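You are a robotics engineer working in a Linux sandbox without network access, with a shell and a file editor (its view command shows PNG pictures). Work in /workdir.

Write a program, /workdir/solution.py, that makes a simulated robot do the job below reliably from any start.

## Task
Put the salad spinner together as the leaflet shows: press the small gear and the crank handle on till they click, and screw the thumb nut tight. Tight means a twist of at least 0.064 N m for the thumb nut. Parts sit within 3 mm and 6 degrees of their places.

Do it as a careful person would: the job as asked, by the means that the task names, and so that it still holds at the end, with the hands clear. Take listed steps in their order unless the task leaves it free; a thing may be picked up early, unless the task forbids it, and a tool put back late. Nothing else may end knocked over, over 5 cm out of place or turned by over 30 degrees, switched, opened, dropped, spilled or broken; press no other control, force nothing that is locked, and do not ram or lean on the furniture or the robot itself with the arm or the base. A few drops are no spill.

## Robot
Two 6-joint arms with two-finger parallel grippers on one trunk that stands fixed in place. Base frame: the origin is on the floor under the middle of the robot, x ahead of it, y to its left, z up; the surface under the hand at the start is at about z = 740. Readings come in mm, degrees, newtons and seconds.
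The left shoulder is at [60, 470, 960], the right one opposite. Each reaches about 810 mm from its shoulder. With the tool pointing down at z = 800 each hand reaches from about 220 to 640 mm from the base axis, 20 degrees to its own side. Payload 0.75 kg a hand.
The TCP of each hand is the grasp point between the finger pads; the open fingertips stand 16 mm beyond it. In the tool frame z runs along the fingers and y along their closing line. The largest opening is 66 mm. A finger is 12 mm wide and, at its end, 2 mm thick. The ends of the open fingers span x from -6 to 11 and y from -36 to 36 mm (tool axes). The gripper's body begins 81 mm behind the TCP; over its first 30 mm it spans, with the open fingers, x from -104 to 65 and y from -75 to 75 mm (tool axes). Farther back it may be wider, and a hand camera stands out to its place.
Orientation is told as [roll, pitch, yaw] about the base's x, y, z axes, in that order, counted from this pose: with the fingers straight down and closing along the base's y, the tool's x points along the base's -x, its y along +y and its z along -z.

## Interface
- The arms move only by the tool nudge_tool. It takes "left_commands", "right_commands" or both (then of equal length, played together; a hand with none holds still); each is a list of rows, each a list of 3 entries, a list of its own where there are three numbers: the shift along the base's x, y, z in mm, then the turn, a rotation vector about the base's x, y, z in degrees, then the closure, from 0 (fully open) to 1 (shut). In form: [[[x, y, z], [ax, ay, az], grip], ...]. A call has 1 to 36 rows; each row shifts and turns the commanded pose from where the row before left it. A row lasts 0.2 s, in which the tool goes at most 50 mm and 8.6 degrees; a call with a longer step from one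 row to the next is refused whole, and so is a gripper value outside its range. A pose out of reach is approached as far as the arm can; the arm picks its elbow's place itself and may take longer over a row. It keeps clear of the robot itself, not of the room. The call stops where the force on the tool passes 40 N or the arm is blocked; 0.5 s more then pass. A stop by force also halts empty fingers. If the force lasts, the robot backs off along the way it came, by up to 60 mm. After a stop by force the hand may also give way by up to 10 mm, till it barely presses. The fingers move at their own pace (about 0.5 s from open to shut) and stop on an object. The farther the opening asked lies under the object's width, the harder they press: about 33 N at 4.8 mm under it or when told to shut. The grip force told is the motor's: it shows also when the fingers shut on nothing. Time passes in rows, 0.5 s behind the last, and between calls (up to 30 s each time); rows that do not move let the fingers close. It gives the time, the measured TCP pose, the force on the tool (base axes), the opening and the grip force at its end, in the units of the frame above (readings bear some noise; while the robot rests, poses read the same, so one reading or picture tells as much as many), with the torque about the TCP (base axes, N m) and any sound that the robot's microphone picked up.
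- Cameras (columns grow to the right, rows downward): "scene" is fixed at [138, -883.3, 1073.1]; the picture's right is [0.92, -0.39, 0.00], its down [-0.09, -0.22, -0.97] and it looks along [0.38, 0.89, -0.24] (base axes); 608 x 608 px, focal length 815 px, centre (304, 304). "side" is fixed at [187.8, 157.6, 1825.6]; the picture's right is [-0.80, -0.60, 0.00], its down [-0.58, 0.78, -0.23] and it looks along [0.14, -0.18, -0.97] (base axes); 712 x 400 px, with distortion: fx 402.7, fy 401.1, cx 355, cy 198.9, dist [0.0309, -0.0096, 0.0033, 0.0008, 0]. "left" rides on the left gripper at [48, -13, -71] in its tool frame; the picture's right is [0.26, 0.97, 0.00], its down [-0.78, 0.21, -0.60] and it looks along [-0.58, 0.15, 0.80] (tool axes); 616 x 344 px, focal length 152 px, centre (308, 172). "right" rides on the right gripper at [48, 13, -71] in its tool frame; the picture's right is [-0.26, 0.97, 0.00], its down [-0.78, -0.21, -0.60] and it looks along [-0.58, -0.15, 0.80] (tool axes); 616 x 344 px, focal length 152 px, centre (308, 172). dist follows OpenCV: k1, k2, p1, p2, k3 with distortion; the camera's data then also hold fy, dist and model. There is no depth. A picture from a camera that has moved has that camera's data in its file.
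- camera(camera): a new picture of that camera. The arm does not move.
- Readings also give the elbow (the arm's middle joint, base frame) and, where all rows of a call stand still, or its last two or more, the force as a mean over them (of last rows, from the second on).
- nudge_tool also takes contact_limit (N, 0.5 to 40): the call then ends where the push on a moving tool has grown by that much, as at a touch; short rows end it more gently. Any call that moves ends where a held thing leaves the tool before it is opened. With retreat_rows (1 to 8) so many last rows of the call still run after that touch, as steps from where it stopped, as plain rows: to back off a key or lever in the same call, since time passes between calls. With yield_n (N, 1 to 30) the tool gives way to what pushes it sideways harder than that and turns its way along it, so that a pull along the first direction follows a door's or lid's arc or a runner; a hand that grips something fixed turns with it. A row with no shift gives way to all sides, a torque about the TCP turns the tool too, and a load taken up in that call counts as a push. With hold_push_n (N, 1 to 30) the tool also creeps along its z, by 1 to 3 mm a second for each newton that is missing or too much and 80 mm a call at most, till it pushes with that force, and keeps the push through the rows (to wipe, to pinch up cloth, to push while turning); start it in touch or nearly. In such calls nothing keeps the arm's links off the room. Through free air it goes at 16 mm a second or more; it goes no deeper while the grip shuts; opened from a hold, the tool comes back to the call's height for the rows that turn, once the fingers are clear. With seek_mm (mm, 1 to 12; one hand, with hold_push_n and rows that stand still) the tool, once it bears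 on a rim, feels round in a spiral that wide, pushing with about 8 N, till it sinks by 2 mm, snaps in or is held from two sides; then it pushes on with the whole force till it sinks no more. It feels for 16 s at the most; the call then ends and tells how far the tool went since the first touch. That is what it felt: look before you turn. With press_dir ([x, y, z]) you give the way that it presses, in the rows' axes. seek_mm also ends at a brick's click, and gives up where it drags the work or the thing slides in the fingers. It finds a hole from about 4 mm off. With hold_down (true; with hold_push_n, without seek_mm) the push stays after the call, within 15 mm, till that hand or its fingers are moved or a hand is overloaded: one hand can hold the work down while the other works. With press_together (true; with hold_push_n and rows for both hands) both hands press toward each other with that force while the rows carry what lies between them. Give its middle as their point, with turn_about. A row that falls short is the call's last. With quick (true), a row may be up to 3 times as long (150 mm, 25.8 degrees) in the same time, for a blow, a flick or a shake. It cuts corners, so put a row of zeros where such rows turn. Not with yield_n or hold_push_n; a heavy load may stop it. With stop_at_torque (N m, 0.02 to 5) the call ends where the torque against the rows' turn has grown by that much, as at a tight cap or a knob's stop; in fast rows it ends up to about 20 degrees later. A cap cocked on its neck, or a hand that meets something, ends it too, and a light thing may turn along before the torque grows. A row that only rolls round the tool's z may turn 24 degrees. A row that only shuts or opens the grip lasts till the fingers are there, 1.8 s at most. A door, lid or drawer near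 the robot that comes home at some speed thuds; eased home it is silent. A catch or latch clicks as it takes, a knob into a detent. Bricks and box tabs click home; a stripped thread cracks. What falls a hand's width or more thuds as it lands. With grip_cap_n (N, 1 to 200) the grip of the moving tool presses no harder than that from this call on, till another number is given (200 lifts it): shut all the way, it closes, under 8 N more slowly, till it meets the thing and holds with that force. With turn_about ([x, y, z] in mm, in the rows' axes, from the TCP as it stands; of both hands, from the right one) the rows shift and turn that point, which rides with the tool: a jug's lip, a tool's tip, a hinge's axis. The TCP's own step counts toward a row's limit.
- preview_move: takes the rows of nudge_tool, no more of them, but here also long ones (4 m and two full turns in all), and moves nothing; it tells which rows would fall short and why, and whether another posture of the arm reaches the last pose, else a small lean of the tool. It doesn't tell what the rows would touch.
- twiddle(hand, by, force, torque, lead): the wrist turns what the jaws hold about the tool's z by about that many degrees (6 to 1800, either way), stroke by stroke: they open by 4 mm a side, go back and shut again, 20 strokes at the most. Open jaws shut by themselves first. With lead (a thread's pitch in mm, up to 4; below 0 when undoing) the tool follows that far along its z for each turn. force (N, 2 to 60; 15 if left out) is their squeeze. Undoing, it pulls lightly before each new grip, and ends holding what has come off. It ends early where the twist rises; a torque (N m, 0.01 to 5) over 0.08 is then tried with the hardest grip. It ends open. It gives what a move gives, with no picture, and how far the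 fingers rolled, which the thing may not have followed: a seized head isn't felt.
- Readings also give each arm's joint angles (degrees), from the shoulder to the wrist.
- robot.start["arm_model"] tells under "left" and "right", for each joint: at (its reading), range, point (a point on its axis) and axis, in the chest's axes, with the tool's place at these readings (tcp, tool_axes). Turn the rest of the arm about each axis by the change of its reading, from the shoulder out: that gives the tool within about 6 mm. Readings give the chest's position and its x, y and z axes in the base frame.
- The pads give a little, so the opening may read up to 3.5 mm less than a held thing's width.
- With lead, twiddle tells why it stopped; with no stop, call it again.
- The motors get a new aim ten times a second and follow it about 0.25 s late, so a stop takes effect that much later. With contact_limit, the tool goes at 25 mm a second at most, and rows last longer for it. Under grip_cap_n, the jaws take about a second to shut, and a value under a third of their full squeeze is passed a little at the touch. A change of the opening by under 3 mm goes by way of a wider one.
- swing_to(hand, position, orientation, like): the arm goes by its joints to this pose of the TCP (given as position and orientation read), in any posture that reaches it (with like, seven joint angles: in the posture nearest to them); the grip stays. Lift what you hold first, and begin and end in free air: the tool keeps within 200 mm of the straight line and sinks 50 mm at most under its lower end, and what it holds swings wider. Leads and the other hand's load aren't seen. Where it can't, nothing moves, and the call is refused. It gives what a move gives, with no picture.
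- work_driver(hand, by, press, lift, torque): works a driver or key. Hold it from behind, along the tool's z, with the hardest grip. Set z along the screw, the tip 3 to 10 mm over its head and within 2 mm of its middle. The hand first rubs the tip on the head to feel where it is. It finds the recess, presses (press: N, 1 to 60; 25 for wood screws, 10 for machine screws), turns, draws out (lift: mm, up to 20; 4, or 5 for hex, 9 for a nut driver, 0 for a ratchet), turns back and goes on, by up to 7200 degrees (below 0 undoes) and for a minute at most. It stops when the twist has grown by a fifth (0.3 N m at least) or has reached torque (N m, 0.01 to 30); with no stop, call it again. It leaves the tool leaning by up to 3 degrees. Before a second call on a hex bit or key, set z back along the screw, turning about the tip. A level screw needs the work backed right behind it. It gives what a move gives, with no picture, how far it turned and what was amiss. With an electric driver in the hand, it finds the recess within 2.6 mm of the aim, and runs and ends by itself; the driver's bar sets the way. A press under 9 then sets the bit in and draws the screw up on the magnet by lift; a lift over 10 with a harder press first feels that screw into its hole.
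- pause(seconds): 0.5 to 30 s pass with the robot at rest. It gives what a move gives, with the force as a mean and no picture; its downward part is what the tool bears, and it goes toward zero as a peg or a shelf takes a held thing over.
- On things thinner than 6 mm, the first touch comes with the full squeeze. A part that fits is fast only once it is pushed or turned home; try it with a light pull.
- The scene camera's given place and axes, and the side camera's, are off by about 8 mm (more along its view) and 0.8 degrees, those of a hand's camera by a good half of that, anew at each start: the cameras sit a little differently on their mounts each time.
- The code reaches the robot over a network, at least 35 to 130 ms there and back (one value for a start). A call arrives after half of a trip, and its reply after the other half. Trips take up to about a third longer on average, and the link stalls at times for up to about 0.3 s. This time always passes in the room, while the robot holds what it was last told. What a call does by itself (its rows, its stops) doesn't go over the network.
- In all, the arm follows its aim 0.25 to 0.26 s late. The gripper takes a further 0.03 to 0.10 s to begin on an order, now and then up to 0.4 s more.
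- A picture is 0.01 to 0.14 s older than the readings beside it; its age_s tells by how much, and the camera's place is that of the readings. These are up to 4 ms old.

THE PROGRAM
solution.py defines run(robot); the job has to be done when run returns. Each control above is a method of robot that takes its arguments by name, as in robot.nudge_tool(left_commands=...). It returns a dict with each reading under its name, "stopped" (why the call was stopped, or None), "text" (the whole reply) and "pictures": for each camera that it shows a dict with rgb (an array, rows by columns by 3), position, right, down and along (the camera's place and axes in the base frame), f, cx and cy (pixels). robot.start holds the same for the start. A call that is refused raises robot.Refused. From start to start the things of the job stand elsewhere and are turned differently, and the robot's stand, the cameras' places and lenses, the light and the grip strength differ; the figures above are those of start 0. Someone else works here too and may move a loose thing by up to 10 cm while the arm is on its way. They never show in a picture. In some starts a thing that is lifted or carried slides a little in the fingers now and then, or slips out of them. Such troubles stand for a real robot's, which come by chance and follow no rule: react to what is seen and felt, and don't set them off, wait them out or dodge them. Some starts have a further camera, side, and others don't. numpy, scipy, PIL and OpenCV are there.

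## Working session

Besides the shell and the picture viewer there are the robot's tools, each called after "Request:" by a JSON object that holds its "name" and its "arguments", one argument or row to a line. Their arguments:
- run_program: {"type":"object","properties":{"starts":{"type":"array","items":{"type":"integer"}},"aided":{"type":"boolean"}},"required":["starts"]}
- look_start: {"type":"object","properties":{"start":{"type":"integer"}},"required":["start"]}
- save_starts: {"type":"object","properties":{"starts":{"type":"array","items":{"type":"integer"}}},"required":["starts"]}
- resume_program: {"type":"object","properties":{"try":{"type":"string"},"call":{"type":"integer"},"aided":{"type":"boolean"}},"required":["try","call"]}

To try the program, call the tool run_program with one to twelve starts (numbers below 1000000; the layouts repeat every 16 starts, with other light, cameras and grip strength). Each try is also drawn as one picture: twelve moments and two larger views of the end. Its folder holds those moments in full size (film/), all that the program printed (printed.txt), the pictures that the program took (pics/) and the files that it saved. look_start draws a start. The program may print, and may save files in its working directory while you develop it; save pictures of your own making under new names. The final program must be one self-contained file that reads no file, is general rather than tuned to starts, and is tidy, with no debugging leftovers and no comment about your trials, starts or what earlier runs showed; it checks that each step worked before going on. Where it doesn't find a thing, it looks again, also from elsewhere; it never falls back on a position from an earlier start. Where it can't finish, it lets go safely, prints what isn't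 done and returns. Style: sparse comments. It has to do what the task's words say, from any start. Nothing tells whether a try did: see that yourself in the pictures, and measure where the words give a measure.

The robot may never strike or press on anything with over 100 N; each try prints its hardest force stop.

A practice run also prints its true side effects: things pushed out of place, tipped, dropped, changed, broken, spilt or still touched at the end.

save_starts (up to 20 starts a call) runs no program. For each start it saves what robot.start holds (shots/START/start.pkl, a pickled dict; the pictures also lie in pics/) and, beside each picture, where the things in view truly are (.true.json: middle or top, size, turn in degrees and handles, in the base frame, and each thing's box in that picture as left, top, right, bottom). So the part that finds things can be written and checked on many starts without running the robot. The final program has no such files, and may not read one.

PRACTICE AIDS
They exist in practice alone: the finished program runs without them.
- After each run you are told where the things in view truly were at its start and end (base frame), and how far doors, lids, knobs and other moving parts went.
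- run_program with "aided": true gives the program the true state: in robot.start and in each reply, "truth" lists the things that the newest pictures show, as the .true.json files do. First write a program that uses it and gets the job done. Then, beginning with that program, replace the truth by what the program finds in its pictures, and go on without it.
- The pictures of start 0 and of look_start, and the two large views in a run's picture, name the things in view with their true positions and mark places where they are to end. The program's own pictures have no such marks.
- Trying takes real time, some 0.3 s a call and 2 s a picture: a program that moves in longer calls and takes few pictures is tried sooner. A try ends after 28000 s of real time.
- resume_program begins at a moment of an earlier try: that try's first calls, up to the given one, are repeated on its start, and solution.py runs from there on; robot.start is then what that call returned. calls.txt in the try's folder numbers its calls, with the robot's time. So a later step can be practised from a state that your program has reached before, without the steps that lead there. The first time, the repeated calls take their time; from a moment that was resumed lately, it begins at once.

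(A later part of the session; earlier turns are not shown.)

View /workdir/runs/087_start281/film.png

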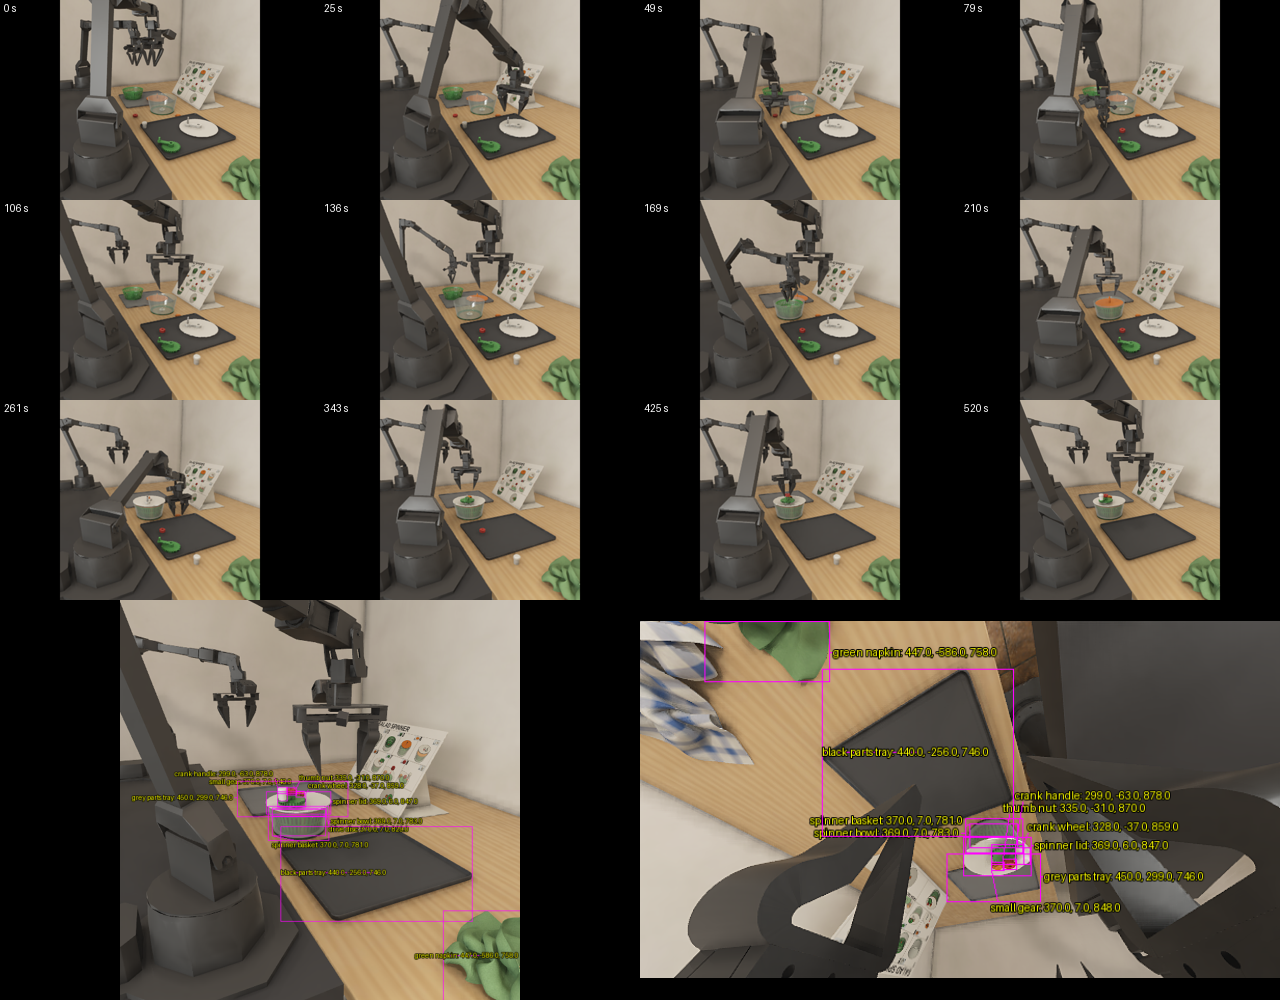

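```bash
cd /workdir; cat src/40_arm.py
```

```text
# ---------------------------------------------------------------- the arms

STIFFNESS = 4.0  # N m per degree, shoulder and elbow
REACH = 585.0  # shoulder to wrist, with the elbow still a little bent
UPRIGHT_REACH = 555.0  # level distance from the shoulder up to which an upright tool holds still while it rolls
OPEN = 66.0


class Link:
    """The robot, its latest readings and what its microphone has picked up."""

    def __init__(self, robot):
        self.robot, self.reading, self.snapped = robot, robot.start, False

    def call(self, name, **arguments):
        try:
            reply = getattr(self.robot, name)(**arguments)
        except self.robot.Refused as refusal:
            raise Failed(f"{name} was refused: {refusal}")
        if "clock" in reply:
            self.reading = reply
        self.snapped |= "snap" in str(reply.get("heard"))
        return reply


class Arm:
    """Poses are true ones: the joints' readings plus the offsets that the pictures have shown."""

    def __init__(self, link, side):
        self.link, self.side, self.shoulder = link, side, shoulder(side)
        self.offset, self.lead, self.bias = np.zeros(6), np.zeros(6), np.zeros(3)
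        self.lens, self.gain = mount(side), np.ones(3)
        self.closure, self.holds, self.held, self.command = 0.0, None, None, DOWN

    def read(self, name):
        return np.asarray(self.link.reading[f"{self.side}_{name}"], float)

    @property
    def joints(self):
        R = Rotation.from_euler("xyz", self.read("orientation"), degrees=True).as_matrix() @ DOWN
        return inverse(self.side, self.read("position"), R)

    @property
    def pose(self):
        return self.forward(self.joints)

    @property
    def width(self):
        return float(self.read("gripper_width"))

    @property
    def twist(self):
        return -SIDE[self.side] * self.joints[5]

    def forward(self, q):
        return forward(self.side, q + self.offset)

    def inverse(self, p, R):
        return inverse(self.side, p, R) - self.offset

    def stretch(self, p, R):
        return norm(p - 200 * R[:, 2] - self.shoulder)

    def drawn_in(self, p, R):
        """The nearest place at that height which is in reach."""
        wrist = p - 200 * R[:, 2] - self.shoulder
        return p - unit(flat(wrist)) * max(0.0, norm(wrist[:2]) - np.sqrt(REACH ** 2 - wrist[2] ** 2))

    def look(self):
        return View(self, self.link.call("camera", camera=self.side)["pictures"][self.side], self.width)

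    def play_rows(self, rows, **limits):
        """Plays rows of (shift, turn) and keeps track of the commanded orientation."""
        for i in range(0, len(rows), 36):
            batch = [[list(map(float, shift)), list(map(float, turn)), self.closure] for shift, turn in rows[i:i + 36]]
            stopped = self.link.call("nudge_tool", **{f"{self.side}_commands": batch}, **limits)["stopped"]
            if stopped:
                self.lead, self.command = np.zeros(6), forward(self.side, self.joints)[1]
                return stopped
            for _, turn, _ in batch:
                self.command = rot(turn) @ self.command
        return None

    def roll(self, angle, step=23.0, **limits):
        """Turns the last joint alone."""
        count = int(abs(angle) / step) + 1
        return self.play_rows([(np.zeros(3), self.command[:, 2] * angle / count)] * count, **limits)

    def send(self, path):
        """Commands these joint angles, one row each."""
        poses = [forward(self.side, q) for q in [self.joints + self.lead, *path]]
        rows = []
        for (p0, R0), (p1, R1) in zip(poses, poses[1:]):
            shift, turn = p1 - p0, rotvec(R1 @ R0.T)
            parts = int(max(norm(shift) / 48, norm(turn) / 8.4)) + 1
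            rows += [(shift / parts, turn / parts)] * parts
        stopped = self.play_rows(rows)
        if not stopped:
            self.lead = path[-1] - self.joints
        return stopped

    def play(self):
        """How many degrees friction holds each joint behind its command."""
        p, R = self.pose
        return np.array([0.15, 0.13 + 0.0016 * norm(flat(p - 200 * R[:, 2] - self.shoulder)), 0.38, 0.1, 0.17, 0.1])

    def move(self, p, R, step=30.0):
        """A straight move, with each joint's command leading it by its play."""
        p0, start, play = self.pose[0], self.joints, self.play()
        change = self.inverse(p, R) - start
        count = int(max(norm(p - p0) / step, np.abs(change).max() / 6.5)) + 1
        last, lead, way, path = start, np.clip(self.lead, -play, play), np.zeros(6), []
        for t in np.arange(1, count + 1) / count:
            q = self.inverse(p0 + (p - p0) * t, self.forward(start + change * t)[1])
            way = np.where(np.abs(q - last) > 0.04 / count, np.sign(q - last), way)
            lead = np.where(way != 0, way * play, lead * 0.8)
            path.append(q + lead)
            last = q
        stopped = self.send(path)
        if not stopped:
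            play = self.play()
            moved = ((self.joints - start) * way > 0.1) | (np.abs(change) > 2)
            self.lead = np.where(moved, way * play, np.clip(self.lead, -play, play))
        return stopped

    def turn_joints(self, change):
        """Turns single joints; the others keep their commands."""
        play, start, way = self.play(), self.joints, np.sign(change)
        stopped = self.send([start + change + np.where(way == 0, np.clip(self.lead, -play, play), way * play)])
        self.lead = np.where((self.joints - start) * way > 0.1, way * play, np.clip(self.lead, -play, play))
        return stopped

    def lever(self, point):
        """How far a point of the tool moves for each degree of each joint."""
        q = self.joints
        places = [p + R @ point for p, R in map(self.forward, [q, *(q + 0.01 * np.eye(6))])]
        return 100 * (np.array(places[1:]) - places[0])

    def lower(self, p, R):
        """Comes down on the pose in shrinking steps, so that the big joints don't reverse. False if it is blocked."""
        short = False
        for _ in range(6):
            z = self.pose[0][2]
            gap = z - p[2]
            if gap < 1.5 and norm(flat(self.pose[0] - p)) < 2.5:
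                break
            step = 0.6 * gap if gap > 7 else gap
            if self.move(flat(p, z - step), R, 12.0):
                return False
            again, short = short, z - self.pose[0][2] < 0.7 * step - 3
            if short and again or self.read("ft_force")[2] > (7 if short else 12):
                return False
        return True

    def rise(self, height, step=10.0):
        p, R = self.pose
        self.travel(self.drawn_in(p + height * UP, R), R, 0.0, step)

    def swing_to(self, p, R):
        """Goes by the joints. This call sets the command itself, so that it is known exactly afterwards."""
        q = self.inverse(p, R)
        p, R = forward(self.side, q)
        angles = Rotation.from_matrix(R @ DOWN).as_euler("xyz", degrees=True)
        stopped = self.link.call("swing_to", hand=self.side, position=p.tolist(), orientation=angles.tolist(),
                                 like=np.insert(q, 2, 0).tolist())["stopped"]
        self.lead, self.command = np.zeros(6), forward(self.side, self.joints)[1] if stopped else R
        return stopped

    def aim(self, point, target, tolerance):
        """Swings the wrist until the shoulder alone would bring that point of the tool down on the target."""
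        for _ in range(int(4 / tolerance)):
            p, R = self.pose
            lever, miss = self.lever(point), target - p - R @ point
            miss -= lever[1] * miss[2] / lever[1, 2]
            change = np.linalg.solve(lever[3:5, :2].T, miss[:2])
            change *= np.abs(change) * np.linalg.norm(lever[3:5, :2], axis=1) > tolerance
            if not change.any():
                break
            self.turn_joints(np.r_[0, 0, 0, np.clip(change, -1, 1), 0])

    def dip(self, depth):
        return self.turn_joints(np.eye(6)[1] * depth / -self.lever(np.zeros(3))[1, 2])

    def travel(self, p, R, height, step=35.0):
        """Up to that height, across, and down to the pose."""
        p0, R0 = self.pose
        legs = [(flat(p0, height), R0)] if p0[2] < height - 8 else []
        legs += [(flat(p, height), R)] if p[2] < height - 8 else []
        for q, Q in [(self.drawn_in(*leg), leg[1]) for leg in legs] + [(p, R)]:
            flipped = self.read("joint angles")[5] < 0
            stopped = self.swing_to(q, Q) if flipped else self.move(q, Q, step)
            if stopped:
                raise Failed(stopped)

    def grip(self, width, **limits):
        self.closure = float(np.clip(1 - width / OPEN, 0, 1))
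        self.play_rows([(np.zeros(3), np.zeros(3))] * 2, **limits)

    def push(self, p, R, force, step=4.0):
        """Goes down to the pose; where it is blocked it presses with up to that force. Gives the height left.

        The shoulder and elbow lead by what an upright force bends them, so nothing is dragged sideways.
        """
        load, play = 0.0, self.play()
        for _ in range(40):
            z, q = self.pose[0][2], self.joints
            if z < p[2] + 0.7:
                break
            change = self.inverse(flat(p, max(z - step, p[2])), R) - q
            bend = -np.degrees(self.lever(np.zeros(3))[:, 2]) * [0, 1, 1, 0, 0, 0] * load / 1000 / STIFFNESS
            lead = np.where(np.abs(change) > 0.15, np.sign(change) * play, np.clip(self.lead, -play, play))
            if self.send([q + change + np.r_[lead[0], play[1], lead[2:]] + bend]):
                break
            sunk = z - self.pose[0][2]
            if self.link.snapped:
                force = 0.0
            if sunk < 0.8:
                if load >= force:
                    break
                load = min(load + 4.0, force)
            elif sunk > 0.7 * step:
                load = max(load - 8.0, 0.0)
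        left = self.pose[0][2] - p[2]
        self.send([self.joints])
        return left

    def part_pose(self):
        p, R = self.pose
        return Pose(p + R @ self.held.p, R @ self.held.R)

    def tool_pose(self, p, R):
        """The tool's pose that brings the held part to this pose."""
        tool = R @ self.held.R.T
        return p - tool @ self.held.p, tool


class Calibration:
    """Finds the joints' offsets from round parts that lie level, at a known height, and are seen more than once."""

    def __init__(self, arms):
        self.arms, self.sightings = list(arms), []

    def add(self, view, name, pose, height, group):
        pose = fit(SHAPES[name], view, pose, (3, 2, 1.5), (50, 50, 50), 20.0)
        if pose.support < 0.8 or pose.count < 60:
            return
        spread = np.linalg.inv(pose.info)[:5, :5] * 0.7 + np.diag([0.5, 0.5, 0.7, 0.2, 0.2]) ** 2
        self.sightings.append((view.arm, inverse(view.arm.side, *view.read), view.R.T @ (pose.p - view.p),
                               view.R.T @ pose.R[:, 2], np.linalg.cholesky(np.linalg.inv(spread)).T, height, group))

    def update(self):
        groups = list({s[-1]: 0 for s in self.sightings})

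        def seen(x):
            for arm, q, p, axis, weight, height, group in self.sightings:
                tool_p, tool_R = forward(arm.side, q + x[:12].reshape(2, 6)[self.arms.index(arm)])
                yield tool_p + tool_R @ p, np.degrees(tool_R @ axis), weight, height, groups.index(group)

        def misses(x):
            return np.concatenate([weight @ np.r_[p - flat(x[12 + 2 * i:], height), -axis[1], axis[0]]
                                   for p, axis, weight, height, i in seen(x)])

        if not groups:
            return
        x = np.concatenate([arm.offset for arm in self.arms])
        x = np.concatenate([x] + [np.median([s[0][:2] for s in seen(x) if s[-1] == i], 0) for i in range(len(groups))])
        usual = np.tile([0.9, 1.0, 1.5, 2.2, 2.2, 2.5], 2)
        for scale in (8.0, 2.0):
            x, _ = solve(misses, x, scale, lambda v: v[:12] / usual, steps=3)
        for arm, offset in zip(self.arms, x[:12].reshape(2, 6)):
            arm.offset = offset
```

```bash
cd /workdir; cat src/50_job.py | sed -n 1,470p
```

```text
# ---------------------------------------------------------------- the table

class Table:
    """A map of where the bare top shows, where it ends and where the trays stand."""

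    CORNER, SIZE, STEP = np.array([160.0, -640.0]), (150, 320), 4.0

    def __init__(self, views, parts):
        self.cells = np.dstack([*(np.indices(self.SIZE) * self.STEP + self.CORNER[:, None, None]), np.zeros(self.SIZE)])
        wood = self.mosaic(views, lambda view: view.colour("wood"))
        covered = (wood < 0.5) & (self.distance(parts["bowl"].p) > 78)
        self.tray = cv2.morphologyEx(covered.astype(np.uint8), cv2.MORPH_OPEN, np.ones((21, 21), np.uint8))
        self.margin = sum(cv2.distanceTransform(m, cv2.DIST_L2, 5) for m in (self.tray, 1 - self.tray)) * self.STEP
        self.front = min(pose.p[0] - FACES[name][0] for name, pose in parts.items())
        light, x = self.mosaic(views, lambda view: view.rgb @ view.arm.gain)[:, 110:220] + 1, self.cells[:-6, 0, 0]
        darker = x[(np.median(light[:-6] / light[6:], 1) < 0.85) & (x < self.front)]
        self.edge = max(darker, default=self.front)

    def mosaic(self, views, layer):
        return np.max([view.from_above(layer(view) * view.clear(), TABLE, self.CORNER, self.SIZE, self.STEP)
                       for view in views], 0)

    def distance(self, p):
        return np.linalg.norm(self.cells - flat(p), axis=2)

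    def cell(self, p):
        return np.unravel_index(np.argmin(self.distance(p)), self.SIZE)

    def height(self, p):
        return TABLE + 4.0 * self.tray[self.cell(p)]

    def rims(self, p):
        """The trays' rims near p, as upright cylinders: x, y, radius, top."""
        cells = self.cells[(self.tray > 0) & (self.margin <= self.STEP) & (self.distance(p) < 70)]
        return np.c_[cells[:, :2], np.tile([4.0, TABLE + 12], (len(cells), 1))]

    def best(self, cost, what):
        if not np.isfinite(cost.min()):
            raise Failed(f"there is no free place for the {what}")
        p = self.cells[np.unravel_index(np.argmin(cost), self.SIZE)]
        return flat(p, self.height(p))


# ---------------------------------------------------------------- the job

HEIGHTS = {"bowl": 86, "basket": 64, "disc": 44, "lid": 54, "gear": 14, "wheel": 37, "nut": 14, "handle": 30}
WIDTHS = {"basket": 24, "disc": 10.5, "lid": 29, "gear": 31, "wheel": 20.5, "nut": 25.7, "handle": 22}
# how high over a part's underside the fingertips stay
TIPS = {"basket": 14, "disc": 11, "lid": 10.5, "gear": 2, "wheel": 10, "nut": 3.5, "handle": 12}
# where a fallen part is gripped, off and along its axis, and how far beyond the TCP
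FALLEN_GRIPS = {"gear": (0, 5, 11), "wheel": (PIN, 21, 8), "nut": (0, 8.5, 11), "handle": (0, 23, 8)}
SMALL = ("gear", "wheel", "nut", "handle")
# what a part goes on, how far off its axis, the heights at which it enters and sits, what it may lack, the push
Seat = namedtuple("Seat", "parent x entry home slack force")
SEATS = {
    "basket": Seat("bowl", 0, 25, 9, 5.0, 4), "disc": Seat("basket", 0, 64, 58, 3.0, 4),
    "lid": Seat("disc", 0, 44, 13, 3.5, 4), "gear": Seat("lid", 0, 31, 21, 2.5, 16),
    "wheel": Seat("lid", STUD, 54, 21, 3.0, 4), "nut": Seat("wheel", 0, 33, 30, 1.5, 4),
    "handle": Seat("wheel", PIN, 37, 22, 2.5, 16),
}
CLICKS = ("gear", "handle")
FREE_STROKES = 6  # of 300 degrees, after which the nut nears the end of its thread


def tool_frame(yaw, lean):
    return spin(yaw) @ rot([0, -lean, 0]) @ DOWN


def tool_yaw(R):
    return heading(R[:, 1]) - 90


def placed(name, pose):
    return [pose.p + solid @ pose.R.T for solid in SHAPES[name].solids]


def stud_error(p, R):
    """How far the stud of a lid in that pose points past the right shoulder."""
    return wrap(heading(shoulder("right") - p) - heading(R[:, 0]))


def clearance(points, cylinders):
    """How near the points come to each of these upright cylinders: x, y, radius, top."""
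    sideways = np.linalg.norm(points[:, None, :2] - cylinders[:, :2], axis=2) - cylinders[:, 2]
    return np.maximum(sideways, points[:, None, 2] - cylinders[:, 3]).min(0)


def elbow_room(offset):
    """By how much the gripper clears the spinner and its crank when it picks something at that offset from it."""
    offset, crank = offset[..., :2], 60 * unit([-0.55, -0.83])
    return np.minimum(np.linalg.norm(offset, axis=-1) - 145, np.linalg.norm(offset - crank, axis=-1) - 135)


def astride(p, R):
    """Where a leaning tool stands round the nut, with no fingertip lower than an upright tool's at p."""
    return p - 15 * (UP + R[:, 2]) + 19 * abs(R[2, 1]) * UP


def gripper_points(width):
    body = np.mgrid[-104:66:13, -75:76:15, -141:-80:30].reshape(3, -1).T
    camera = np.mgrid[35:66:15, -30:31:15, -62:-61].reshape(3, -1).T
    fingers = [(a + (b - a) * t) for s in finger_solids(width) for a, b in zip(s[:4], s[4:]) for t in (0, 0.2, 0.5)]
    return np.vstack([body, camera, fingers])


class Job:
    def __init__(self, robot):
        self.link = Link(robot)
        self.arms = {side: Arm(self.link, side) for side in SIDE}
        self.calibration = Calibration(self.arms.values())
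        self.parts, self.mounted, self.views = {}, ["bowl"], []
        self.doubted, self.carriers, self.blocked, self.strokes = set(), {}, {}, 0
        self.table, self.spot = None, np.array([390.0, 0.0, TABLE])
        self.beyond_pin = deque([1.7, 2.9, 3.6, 2.9, 0.7])  # where to aim the handle, whose push tips the pin outward

    @property
    def ceiling(self):
        """The height at which a part or the fingertips pass over everything."""
        return max([TABLE + HEIGHTS["bowl"]] + [pose.p[2] + HEIGHTS[name] for name, pose in self.parts.items()]) + 30

    # ------------------------------------------------------------ looking round

    def park(self, arm):
        rest = np.array([300.0, self.spot[1] + 350.0 * SIDE[arm.side], 1000.0])
        if norm(arm.pose[0] - rest) > 40:
            arm.closure = 0.0
            arm.travel(rest, tool_frame(heading(self.spot - rest), 0), self.ceiling + 40, 45.0)

    def other(self, side):
        return self.arms["left" if side == "right" else "right"]

    def take(self, side):
        """That arm, with the other one out of its way."""
        self.park(self.other(side))
        return self.arms[side]

    def nearest(self, p):
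        return self.take(min(SIDE, key=lambda side: norm(shoulder(side) - p)))

    def lean_for(self, arm, p, reach=REACH):
        """How far the tool has to lean away from the shoulder to get to p."""
        yaw = heading(p - arm.shoulder)
        return next((a for a in range(41) if arm.stretch(p, tool_frame(yaw, a)) < reach), 41)

    def look_from(self, arm, p, height=0.0):
        p = flat(p, max(height, self.ceiling + 10))
        R = tool_frame(heading(p - arm.shoulder), min(self.lean_for(arm, p), 30))
        arm.closure = 0.0
        arm.travel(arm.drawn_in(p, R), R, p[2], 45.0)
        return arm.look()

    def set_up_cameras(self):
        self.views = []
        for side, arm in self.arms.items():
            views = [arm.look()]
            arm.bias += views[0].read[0] - arm.read("position")
            for x in (500, 320):
                arm.travel(np.array([x, 240.0 * SIDE[side], 1000.0]), DOWN, 960.0, 45.0)
                views.append(arm.look())
            arm.lens = calibrate_lens(side, views)
            for view in views:
                view.place().maps.clear()
            arm.gain = white_balance(views[-1])
            for view in views:
                view.maps.clear()
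            self.views += views

    def survey(self):
        self.set_up_cameras()
        self.calibration.sightings, close = [], []
        for view in self.views:
            for name in ("lid", "disc"):
                pose = detect(view, name)
                if pose and pose.score > 0.7:
                    self.calibration.add(view, name, pose, TABLE + 4, name)
        self.calibration.update()
        self.find_in_survey()
        for side, name in (("left", "disc"), ("right", "lid")):
            arm, group = self.take(side), name
            for back in (70, -30):
                p = (self.parts.get(name) or self.search(name)).p
                view = self.look_from(arm, p - back * unit(flat(p - arm.shoulder)))
                pose = detect(view, name, near=p, within=130)
                if pose:
                    group += " moved" * (norm(flat(pose.p - p)) > 18)
                    self.calibration.add(view, name, pose, TABLE + 4, group)
                    self.parts[name] = pose
            close.append(view)
            self.calibration.update()
        self.find_in_survey()
        for name in FACES:
            if name not in self.parts:
                self.search(name)
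        for view in close:
            self.review(view.place(), view.p)
        self.table = Table(self.views, self.parts)

    def taken_up(self, name):
        """Where a loose part can't be, since a large one stands there."""
        return [(pose.p, 85) for other, pose in self.parts.items() if name in SMALL and other not in SMALL]

    def find_in_survey(self):
        for name in FACES:
            found = [(pose.score / (1 + (norm(flat(pose.p - view.eye)) / 400) ** 2), pose) for view in self.views
                     for pose in [detect(view.place(), name, avoid=self.taken_up(name))] if pose]
            if found:
                self.parts[name] = max(found, key=lambda c: c[0])[1]

    def review(self, view, about):
        """Notes where the loose parts round that place have been moved to; tells whether any was."""
        moved = False
        for name, old in self.parts.items():
            if name not in self.mounted + [view.arm.holds] and norm(flat(old.p - about)) < FACES[name][0] + 210:
                pose = detect(view, name, near=old.p, within=115, avoid=self.taken_up(name), known=old.R)
                if pose and pose.score > 0.4 and norm(flat(pose.p - old.p)) > 35:
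                    self.parts[name], moved = pose, True
        return moved

    def level_of(self, name):
        """The height of a mounted part's underside."""
        return TABLE if name == "bowl" else self.level_of(SEATS[name].parent) + SEATS[name].home

    def search(self, name):
        """Looks for the part all over the table, beginning where it was last."""
        places = [np.array([x, y, 0.0]) for y in (-420, -220, 0, 220, 420) for x in (340, 500)]
        last = self.parts[name].p if name in self.parts else places[2]
        levels = [(self.level_of(name), ())] if name in self.mounted else [(TABLE + 2, self.taken_up(name))]
        if "lid" in self.mounted and name not in self.mounted:
            levels.append((self.level_of("lid") + 9, [(self.entry(name), 6)]))
        found, least = [], 0.3 if name in SMALL and name not in self.mounted else 0.5
        for place in [last] + sorted(places, key=lambda p: norm(flat(p - last))):
            view = self.look_from(self.nearest(place), place, levels[0][0] + 178)
            for level, avoid in levels:
                pose = detect(view, name, level, place, 260, avoid, least=least)
                if pose and (level < TABLE + 15 or norm(flat(pose.p - self.parts["bowl"].p)) < 130):
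                    found.append(pose)
            if any(pose.support > 0.5 for pose in found):
                break
        if not found:
            raise Failed(f"the {name} is nowhere to be seen")
        self.parts[name] = max(found, key=lambda pose: (pose.support > 0.5, pose.score))
        return self.parts[name]

    def inspect(self, arm, name):
        """A close look with the open hand at a part of the spinner; what is mounted is taken to have moved along."""
        least = 0.4 if name == "wheel" else 0.5  # the nut may hide some of it
        for _ in range(3):
            old, turn = self.parts[name].p, self.parts[name].R
            view = self.look_from(self.take(arm.side), old - 15 * unit(flat(old - arm.shoulder)))
            pose = detect(view, name, self.level_of(name), old, 130, known=turn, least=least) or self.search(name)
            for other in self.mounted:
                self.parts[other].p = self.parts[other].p + flat(pose.p - old) * (self.parts[other] is not pose)
            self.parts[name] = pose
            if norm(flat(pose.p - old)) < 25:
                if name == "wheel":
                    self.find_middle(view, pose.p)
                return view
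        raise Failed(f"the {name} can't be seen from close by")

    def find_middle(self, view, stud):
        """Notes where the spinner stands under its stud, for the lid turns easily."""
        lid = detect(view, "lid", self.level_of("lid"), stud, STUD + 20)
        if lid and abs(norm(flat(stud - lid.p)) - STUD) < 4:
            self.parts["lid"].R = spin(heading(stud - lid.p))
            for name in ("bowl", "basket", "disc", "lid", "gear"):
                self.parts[name].p = flat(lid.p, self.parts[name].p[2])

    # ------------------------------------------------------------ picking up and setting down

    def obstacles(self, name):
        found = [(*pose.p[:2], 92 if other == "bowl" else FACES[other][0] + 3,
                  pose.p[2] + {"lid": 10, "disc": 11, "wheel": 22}.get(other, HEIGHTS[other]))
                 for other, pose in self.parts.items() if other != name]
        pegs = [(*self.parts[other].at(x)[:2], 6, self.parts[other].p[2] + HEIGHTS[other])
                for other, x in (("disc", 0), ("lid", STUD), ("wheel", PIN)) if other != name]
        return np.array(found + pegs)

    def grasps(self, arm, name, lean):
        """Ways to take the part, as cost and tool's pose. A standing one is taken with at least that lean."""
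        pose = self.parts[name]
        if lies(pose):
            x, z, depth = FALLEN_GRIPS[name]
            ways = [(0, -35), *product((0, 180), (0, 15, 30))]
            if on_its_head(name, pose):
                z, ways = min(z, HEIGHTS[name] - 9, 19), product(range(0, 360, 45), (-35,))
            for turn, tilt in ways:
                R = tool_frame(heading(pose.R[:, 0 if name == "wheel" else 2]) + turn, tilt)
                yield (tilt + 35) * 2, pose.at(x, z) - R @ [3, 0, depth], R
            return
        tipped = swing(UP, pose.R[:, 2]) if tilt_of(pose.R) > 3 else np.eye(3)
        middle, span, ways = heading(pose.p - arm.shoulder), 150, {0: 0.0}
        if name in ("lid", "wheel"):
            middle, span = heading(-pose.R[:, 0]), 20
        if name == "lid":
            inward = heading(arm.shoulder - self.spot)
            ways = {back: abs(stud_error(self.spot, spin(inward + back))) for back in (0, 180)}
        for turn, back in product(range(-span, span + 1, 10), ways):
            tilt = lean
            while tilt < 41:
                R = tool_frame(middle + turn + back, tilt)
                low = min((R @ [x, 0, 15.65])[2] for x in (-1, 8.65))
                p, R = pose.p + tipped @ flat(-R @ [2.5, 0, 10], TIPS[name] - low), tipped @ R
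                if arm.stretch(p + 40 * UP, R) < REACH:
                    yield tilt + abs(turn) / span * 3 + ways[back], p, R
                    tilt += 7 if name in SMALL else 40
                tilt += 2

    def plan_grasp(self, arm, name, lean, kept=None):
        """The cost and the tool's pose of the best grasp; one close to the orientation kept is preferred."""
        points, best = gripper_points(WIDTHS[name] + 18), (np.inf, None, None)
        obstacles, rims = self.obstacles(name), self.table.rims(self.parts[name].p)
        for cost, p, R in self.grasps(arm, name, lean):
            world, joints = p + points @ R.T, arm.inverse(p, R)
            cost += 2 * np.maximum(12 - clearance(world, obstacles), 0).sum()
            cost += 3 * np.max(6 - clearance(world, rims), initial=0) + 5 * max(abs(joints[5]) - 160, 0)
            cost += 5 * (kept is not None and norm(rotvec(R @ kept.T)) > 25)
            for tried in self.blocked.get(name, ()):
                cost += 30 * (abs(R[:, 1] @ tried[:, 1]) > 0.9) + 80 * (norm(rotvec(R @ tried.T)) < 6)
            if arm.stretch(p + 40 * UP, R) < REACH and abs(joints[3]) < 100 and 12 < joints[4] < 118 and cost < best[0]:
                best = cost, p, R
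        return best

    def pick(self, arm, name, lean):
        for _ in range(6):
            _, p, R = self.plan_grasp(arm, name, lean)
            if p is None:
                raise Failed(f"the {name} is out of the {arm.side} arm's reach")
            old = flat(self.parts[name].p, footing(name, self.parts[name]))
            arm.closure = 0.0
            arm.travel(arm.drawn_in(flat(p, max(p[2] + 42, old[2] + HEIGHTS[name] + 28)), R), R,
                       self.ceiling + 10 if norm(flat(arm.pose[0] - p)) > 25 else 0.0, 40.0)
            pose = detect(arm.look(), name, old[2], old, 120, known=self.parts[name].R)
            if pose is None:
                if norm(flat(self.search(name).p - old)) < 15:
                    self.blocked.setdefault(name, []).append(R)
                self.take(arm.side)
                continue
            if lies(pose) != lies(self.parts[name]):
                self.blocked.setdefault(name, []).append(R)
            self.parts[name] = pose
            error = footing(name, pose) - self.table.height(pose.p)
            if name in SMALL and abs(error) < 5:
                pose.p[2] -= error / 2
            _, q, Q = self.plan_grasp(arm, name, lean, R)
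            if q is None or norm(q - p) > 20 or norm(rotvec(Q @ R.T)) > 25:
                continue
            arm.closure = 1 - (WIDTHS[name] + 18) / OPEN
            arm.move(q + 24 * UP, Q)
            if arm.lower(q, Q) or arm.pose[0][2] < q[2] + (3 if name in ("gear", "nut") else 5):
                arm.grip(0)
                if abs(arm.width - WIDTHS[name] + 3 * (name == "wheel" and lies(pose))) < 2.5:
                    p, R = arm.pose
                    arm.holds, arm.held = name, Pose(R.T @ (pose.p - p) * [1, 0, 1], R.T @ pose.R)
                    self.blocked.pop(name, None)
                    return arm.rise(25, 8.0)
                arm.grip(WIDTHS[name] + 18)
            self.blocked.setdefault(name, []).append(Q)
            arm.rise(45)
        raise Failed(f"the {name} could not be gripped")

    def carry(self, arm, p, Q):
        """Takes the held part over everything to that pose."""
        tool, R = arm.tool_pose(p, Q)
        arm.travel(arm.drawn_in(tool, R), R, tool[2] + max(self.ceiling - p[2], 0), 25.0)

    def level_turn(self, arm, p):
        """The held part's turn with which it lies level at p and the tool looks away from the shoulder."""
        return spin(heading(arm.part_pose().R[:, 0]) + heading(p - arm.shoulder) - tool_yaw(arm.pose[1]))

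    def measure_held(self, arm, view):
        name = arm.holds
        if arm.width < 0.5 * WIDTHS[name]:
            raise Failed(f"the {name} has slipped out of the fingers")
        guess = Pose(view.p + view.R @ arm.held.p, view.R @ arm.held.R)
        start = slide(HELD[name], view, guess, {"wheel": range(-16, 17, 2), "gear": range(-15, 15, 5)}.get(name, (0,)),
                      (-15, -9, 0, 9, 15) if name == "handle" else (0,))
        tip = 5.0 if name == "handle" else 1.5 if name in SMALL else 3.0
        refine = lambda pose: fit(HELD[name], view, pose, (3, 2, 1.5), (3, 1, 3), (1.0, tip),
                                  3.0 if name in ("gear", "wheel") else 0.01, spin(tool_yaw(view.R)))
        pose = refine(start)
        if name == "handle":  # it pivots on its knob; white before the white lid, a slide takes good evidence
            knob = guess.at(0, 22)
            tipped = [(abs(a), refine(Pose(knob + T @ (guess.p - knob), T @ guess.R)))
                      for a in range(-16, 49, 8) for T in [rot(a * view.R[:, 1])]]
            pivoted = max(tipped, key=lambda c: c[1].support - 0.004 * c[0])[1]
            pose = pose if 1.1 - pose.support < 0.6 * (1.1 - pivoted.support) else pivoted
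        pose = pose if pose.support > (0.1 if name == "basket" else 0.33) else guess
        arm.held = Pose(view.R.T @ (pose.p - view.p), view.R.T @ pose.R, pose.support)
        view.hide(placed(name, pose))
        return pose

    def release(self, arm):
        name, pose = arm.holds, arm.part_pose()
        arm.grip(WIDTHS[name] + 14)
        self.parts[name], arm.holds = pose, None
        arm.rise(max(30, pose.p[2] + HEIGHTS[name] + 28 - arm.pose[0][2]))

    def free_place(self, arm, name):
        """An even place in easy reach of that arm, clear of the other parts and of the spinner."""
        table, radius = self.table, FACES[name][0]
        others = [other for other in self.parts if other != name]
        room = np.min([table.distance(self.parts[other].p) - FACES[other][0] for other in others], 0)
        room -= radius + 20 * (name == "wheel")
        apart = np.minimum(*(elbow_room(table.cells - p) for p in (self.spot, self.parts["bowl"].p))) - radius
        reach, lack = table.distance(arm.shoulder), lambda have, want: np.maximum(want - have, 0)
        cost = (table.distance(self.parts[name].p) / 20 + lack(room, 70) + 30 * lack(room, 25) + 12 * lack(apart, 8)
                + lack(table.margin - radius, 35) + 30 * lack(table.margin - radius, 12) + lack(500, reach) / 4)
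        if lies(self.parts[name]):
            cost += lack(room, 160) + 3 * lack(table.margin, 100) + np.abs(reach - 430)
        usable = ((reach > 260) & (reach < 580) & (table.cells[..., 0] > table.front + radius + 10)
                  & (np.abs(table.cells[..., 1]) < 470))
        return table.best(np.where(usable, cost, np.inf), name)

    def choose_arm(self, name, target=None):
        """The arm that can take the part, and bring it to the target, with the least lean."""
        options = []
        for side, arm in self.arms.items():
            lean = 0 if target is None else self.lean_for(arm, target + 35 * UP, REACH - 15)
            cost, _, R = self.plan_grasp(arm, name, lean)
            if R is not None:
                options.append((cost + 12 * (side == "left"), side, lean, tilt_of(R @ DOWN)))
        if not options:
            (self.set_aside if name in SMALL and target is not None else self.search)(name)
            raise Failed(f"the {name} is out of reach")
        _, side, lean, needed = min(options)
        return self.take(side), lean, needed

    def righting_turn(self, arm, p):
        """The turn in which a fallen part is set down: upright, but the wheel on its rim, to tip on its face.

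        If the grip doesn't allow that, it is laid down so that the next grip will.
        """
        out, wheel = heading(p - arm.shoulder), arm.holds == "wheel"
        Q = tool_frame(out - 80 * SIDE[arm.side], 72 if wheel else 48) @ arm.held.R
        if on_its_head(arm.holds, self.parts[arm.holds]):
            return Q
        if tilt_of(Q) > (70 if wheel else 15):
            return spin(out - 90 + 60 * SIDE[arm.side]) @ FALLEN[arm.holds]
        return Q if wheel else swing(Q[:, 2], UP) @ Q

    def put_aside(self, arm):
        """Sets a large part back, and a small one on a free place."""
        name, self.link.snapped = arm.holds, False
        fallen = lies(self.parts[name])
        for _ in range(3):
            p = self.free_place(arm, name) if name in SMALL else self.parts[name].p
            Q = self.level_turn(arm, p) if name in SMALL else spin(heading(self.parts[name].R[:, 0]))
            if fallen:
                Q = self.righting_turn(arm, p)
                p = p - lowest(name, Q) * UP
            elif name in SMALL and not 25 < arm.inverse(*arm.tool_pose(p, Q))[4] < 110:
                Q = spin(-55 * SIDE[arm.side]) @ Q
            self.carry(arm, p + 70 * UP, Q)
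            view = arm.look()
            self.measure_held(arm, view)
            if not self.review(view, p):
                break
        arm.lower(*arm.tool_pose(p + 2 * UP, Q))
        arm.push(*arm.tool_pose(p - 4 * UP, Q), 0.0, 3.0)
        self.release(arm)
        if fallen:
            self.search(name)

    def set_aside(self, name):
        arm = self.choose_arm(name)[0]
        self.pick(arm, name, 0)
        self.put_aside(arm)
```

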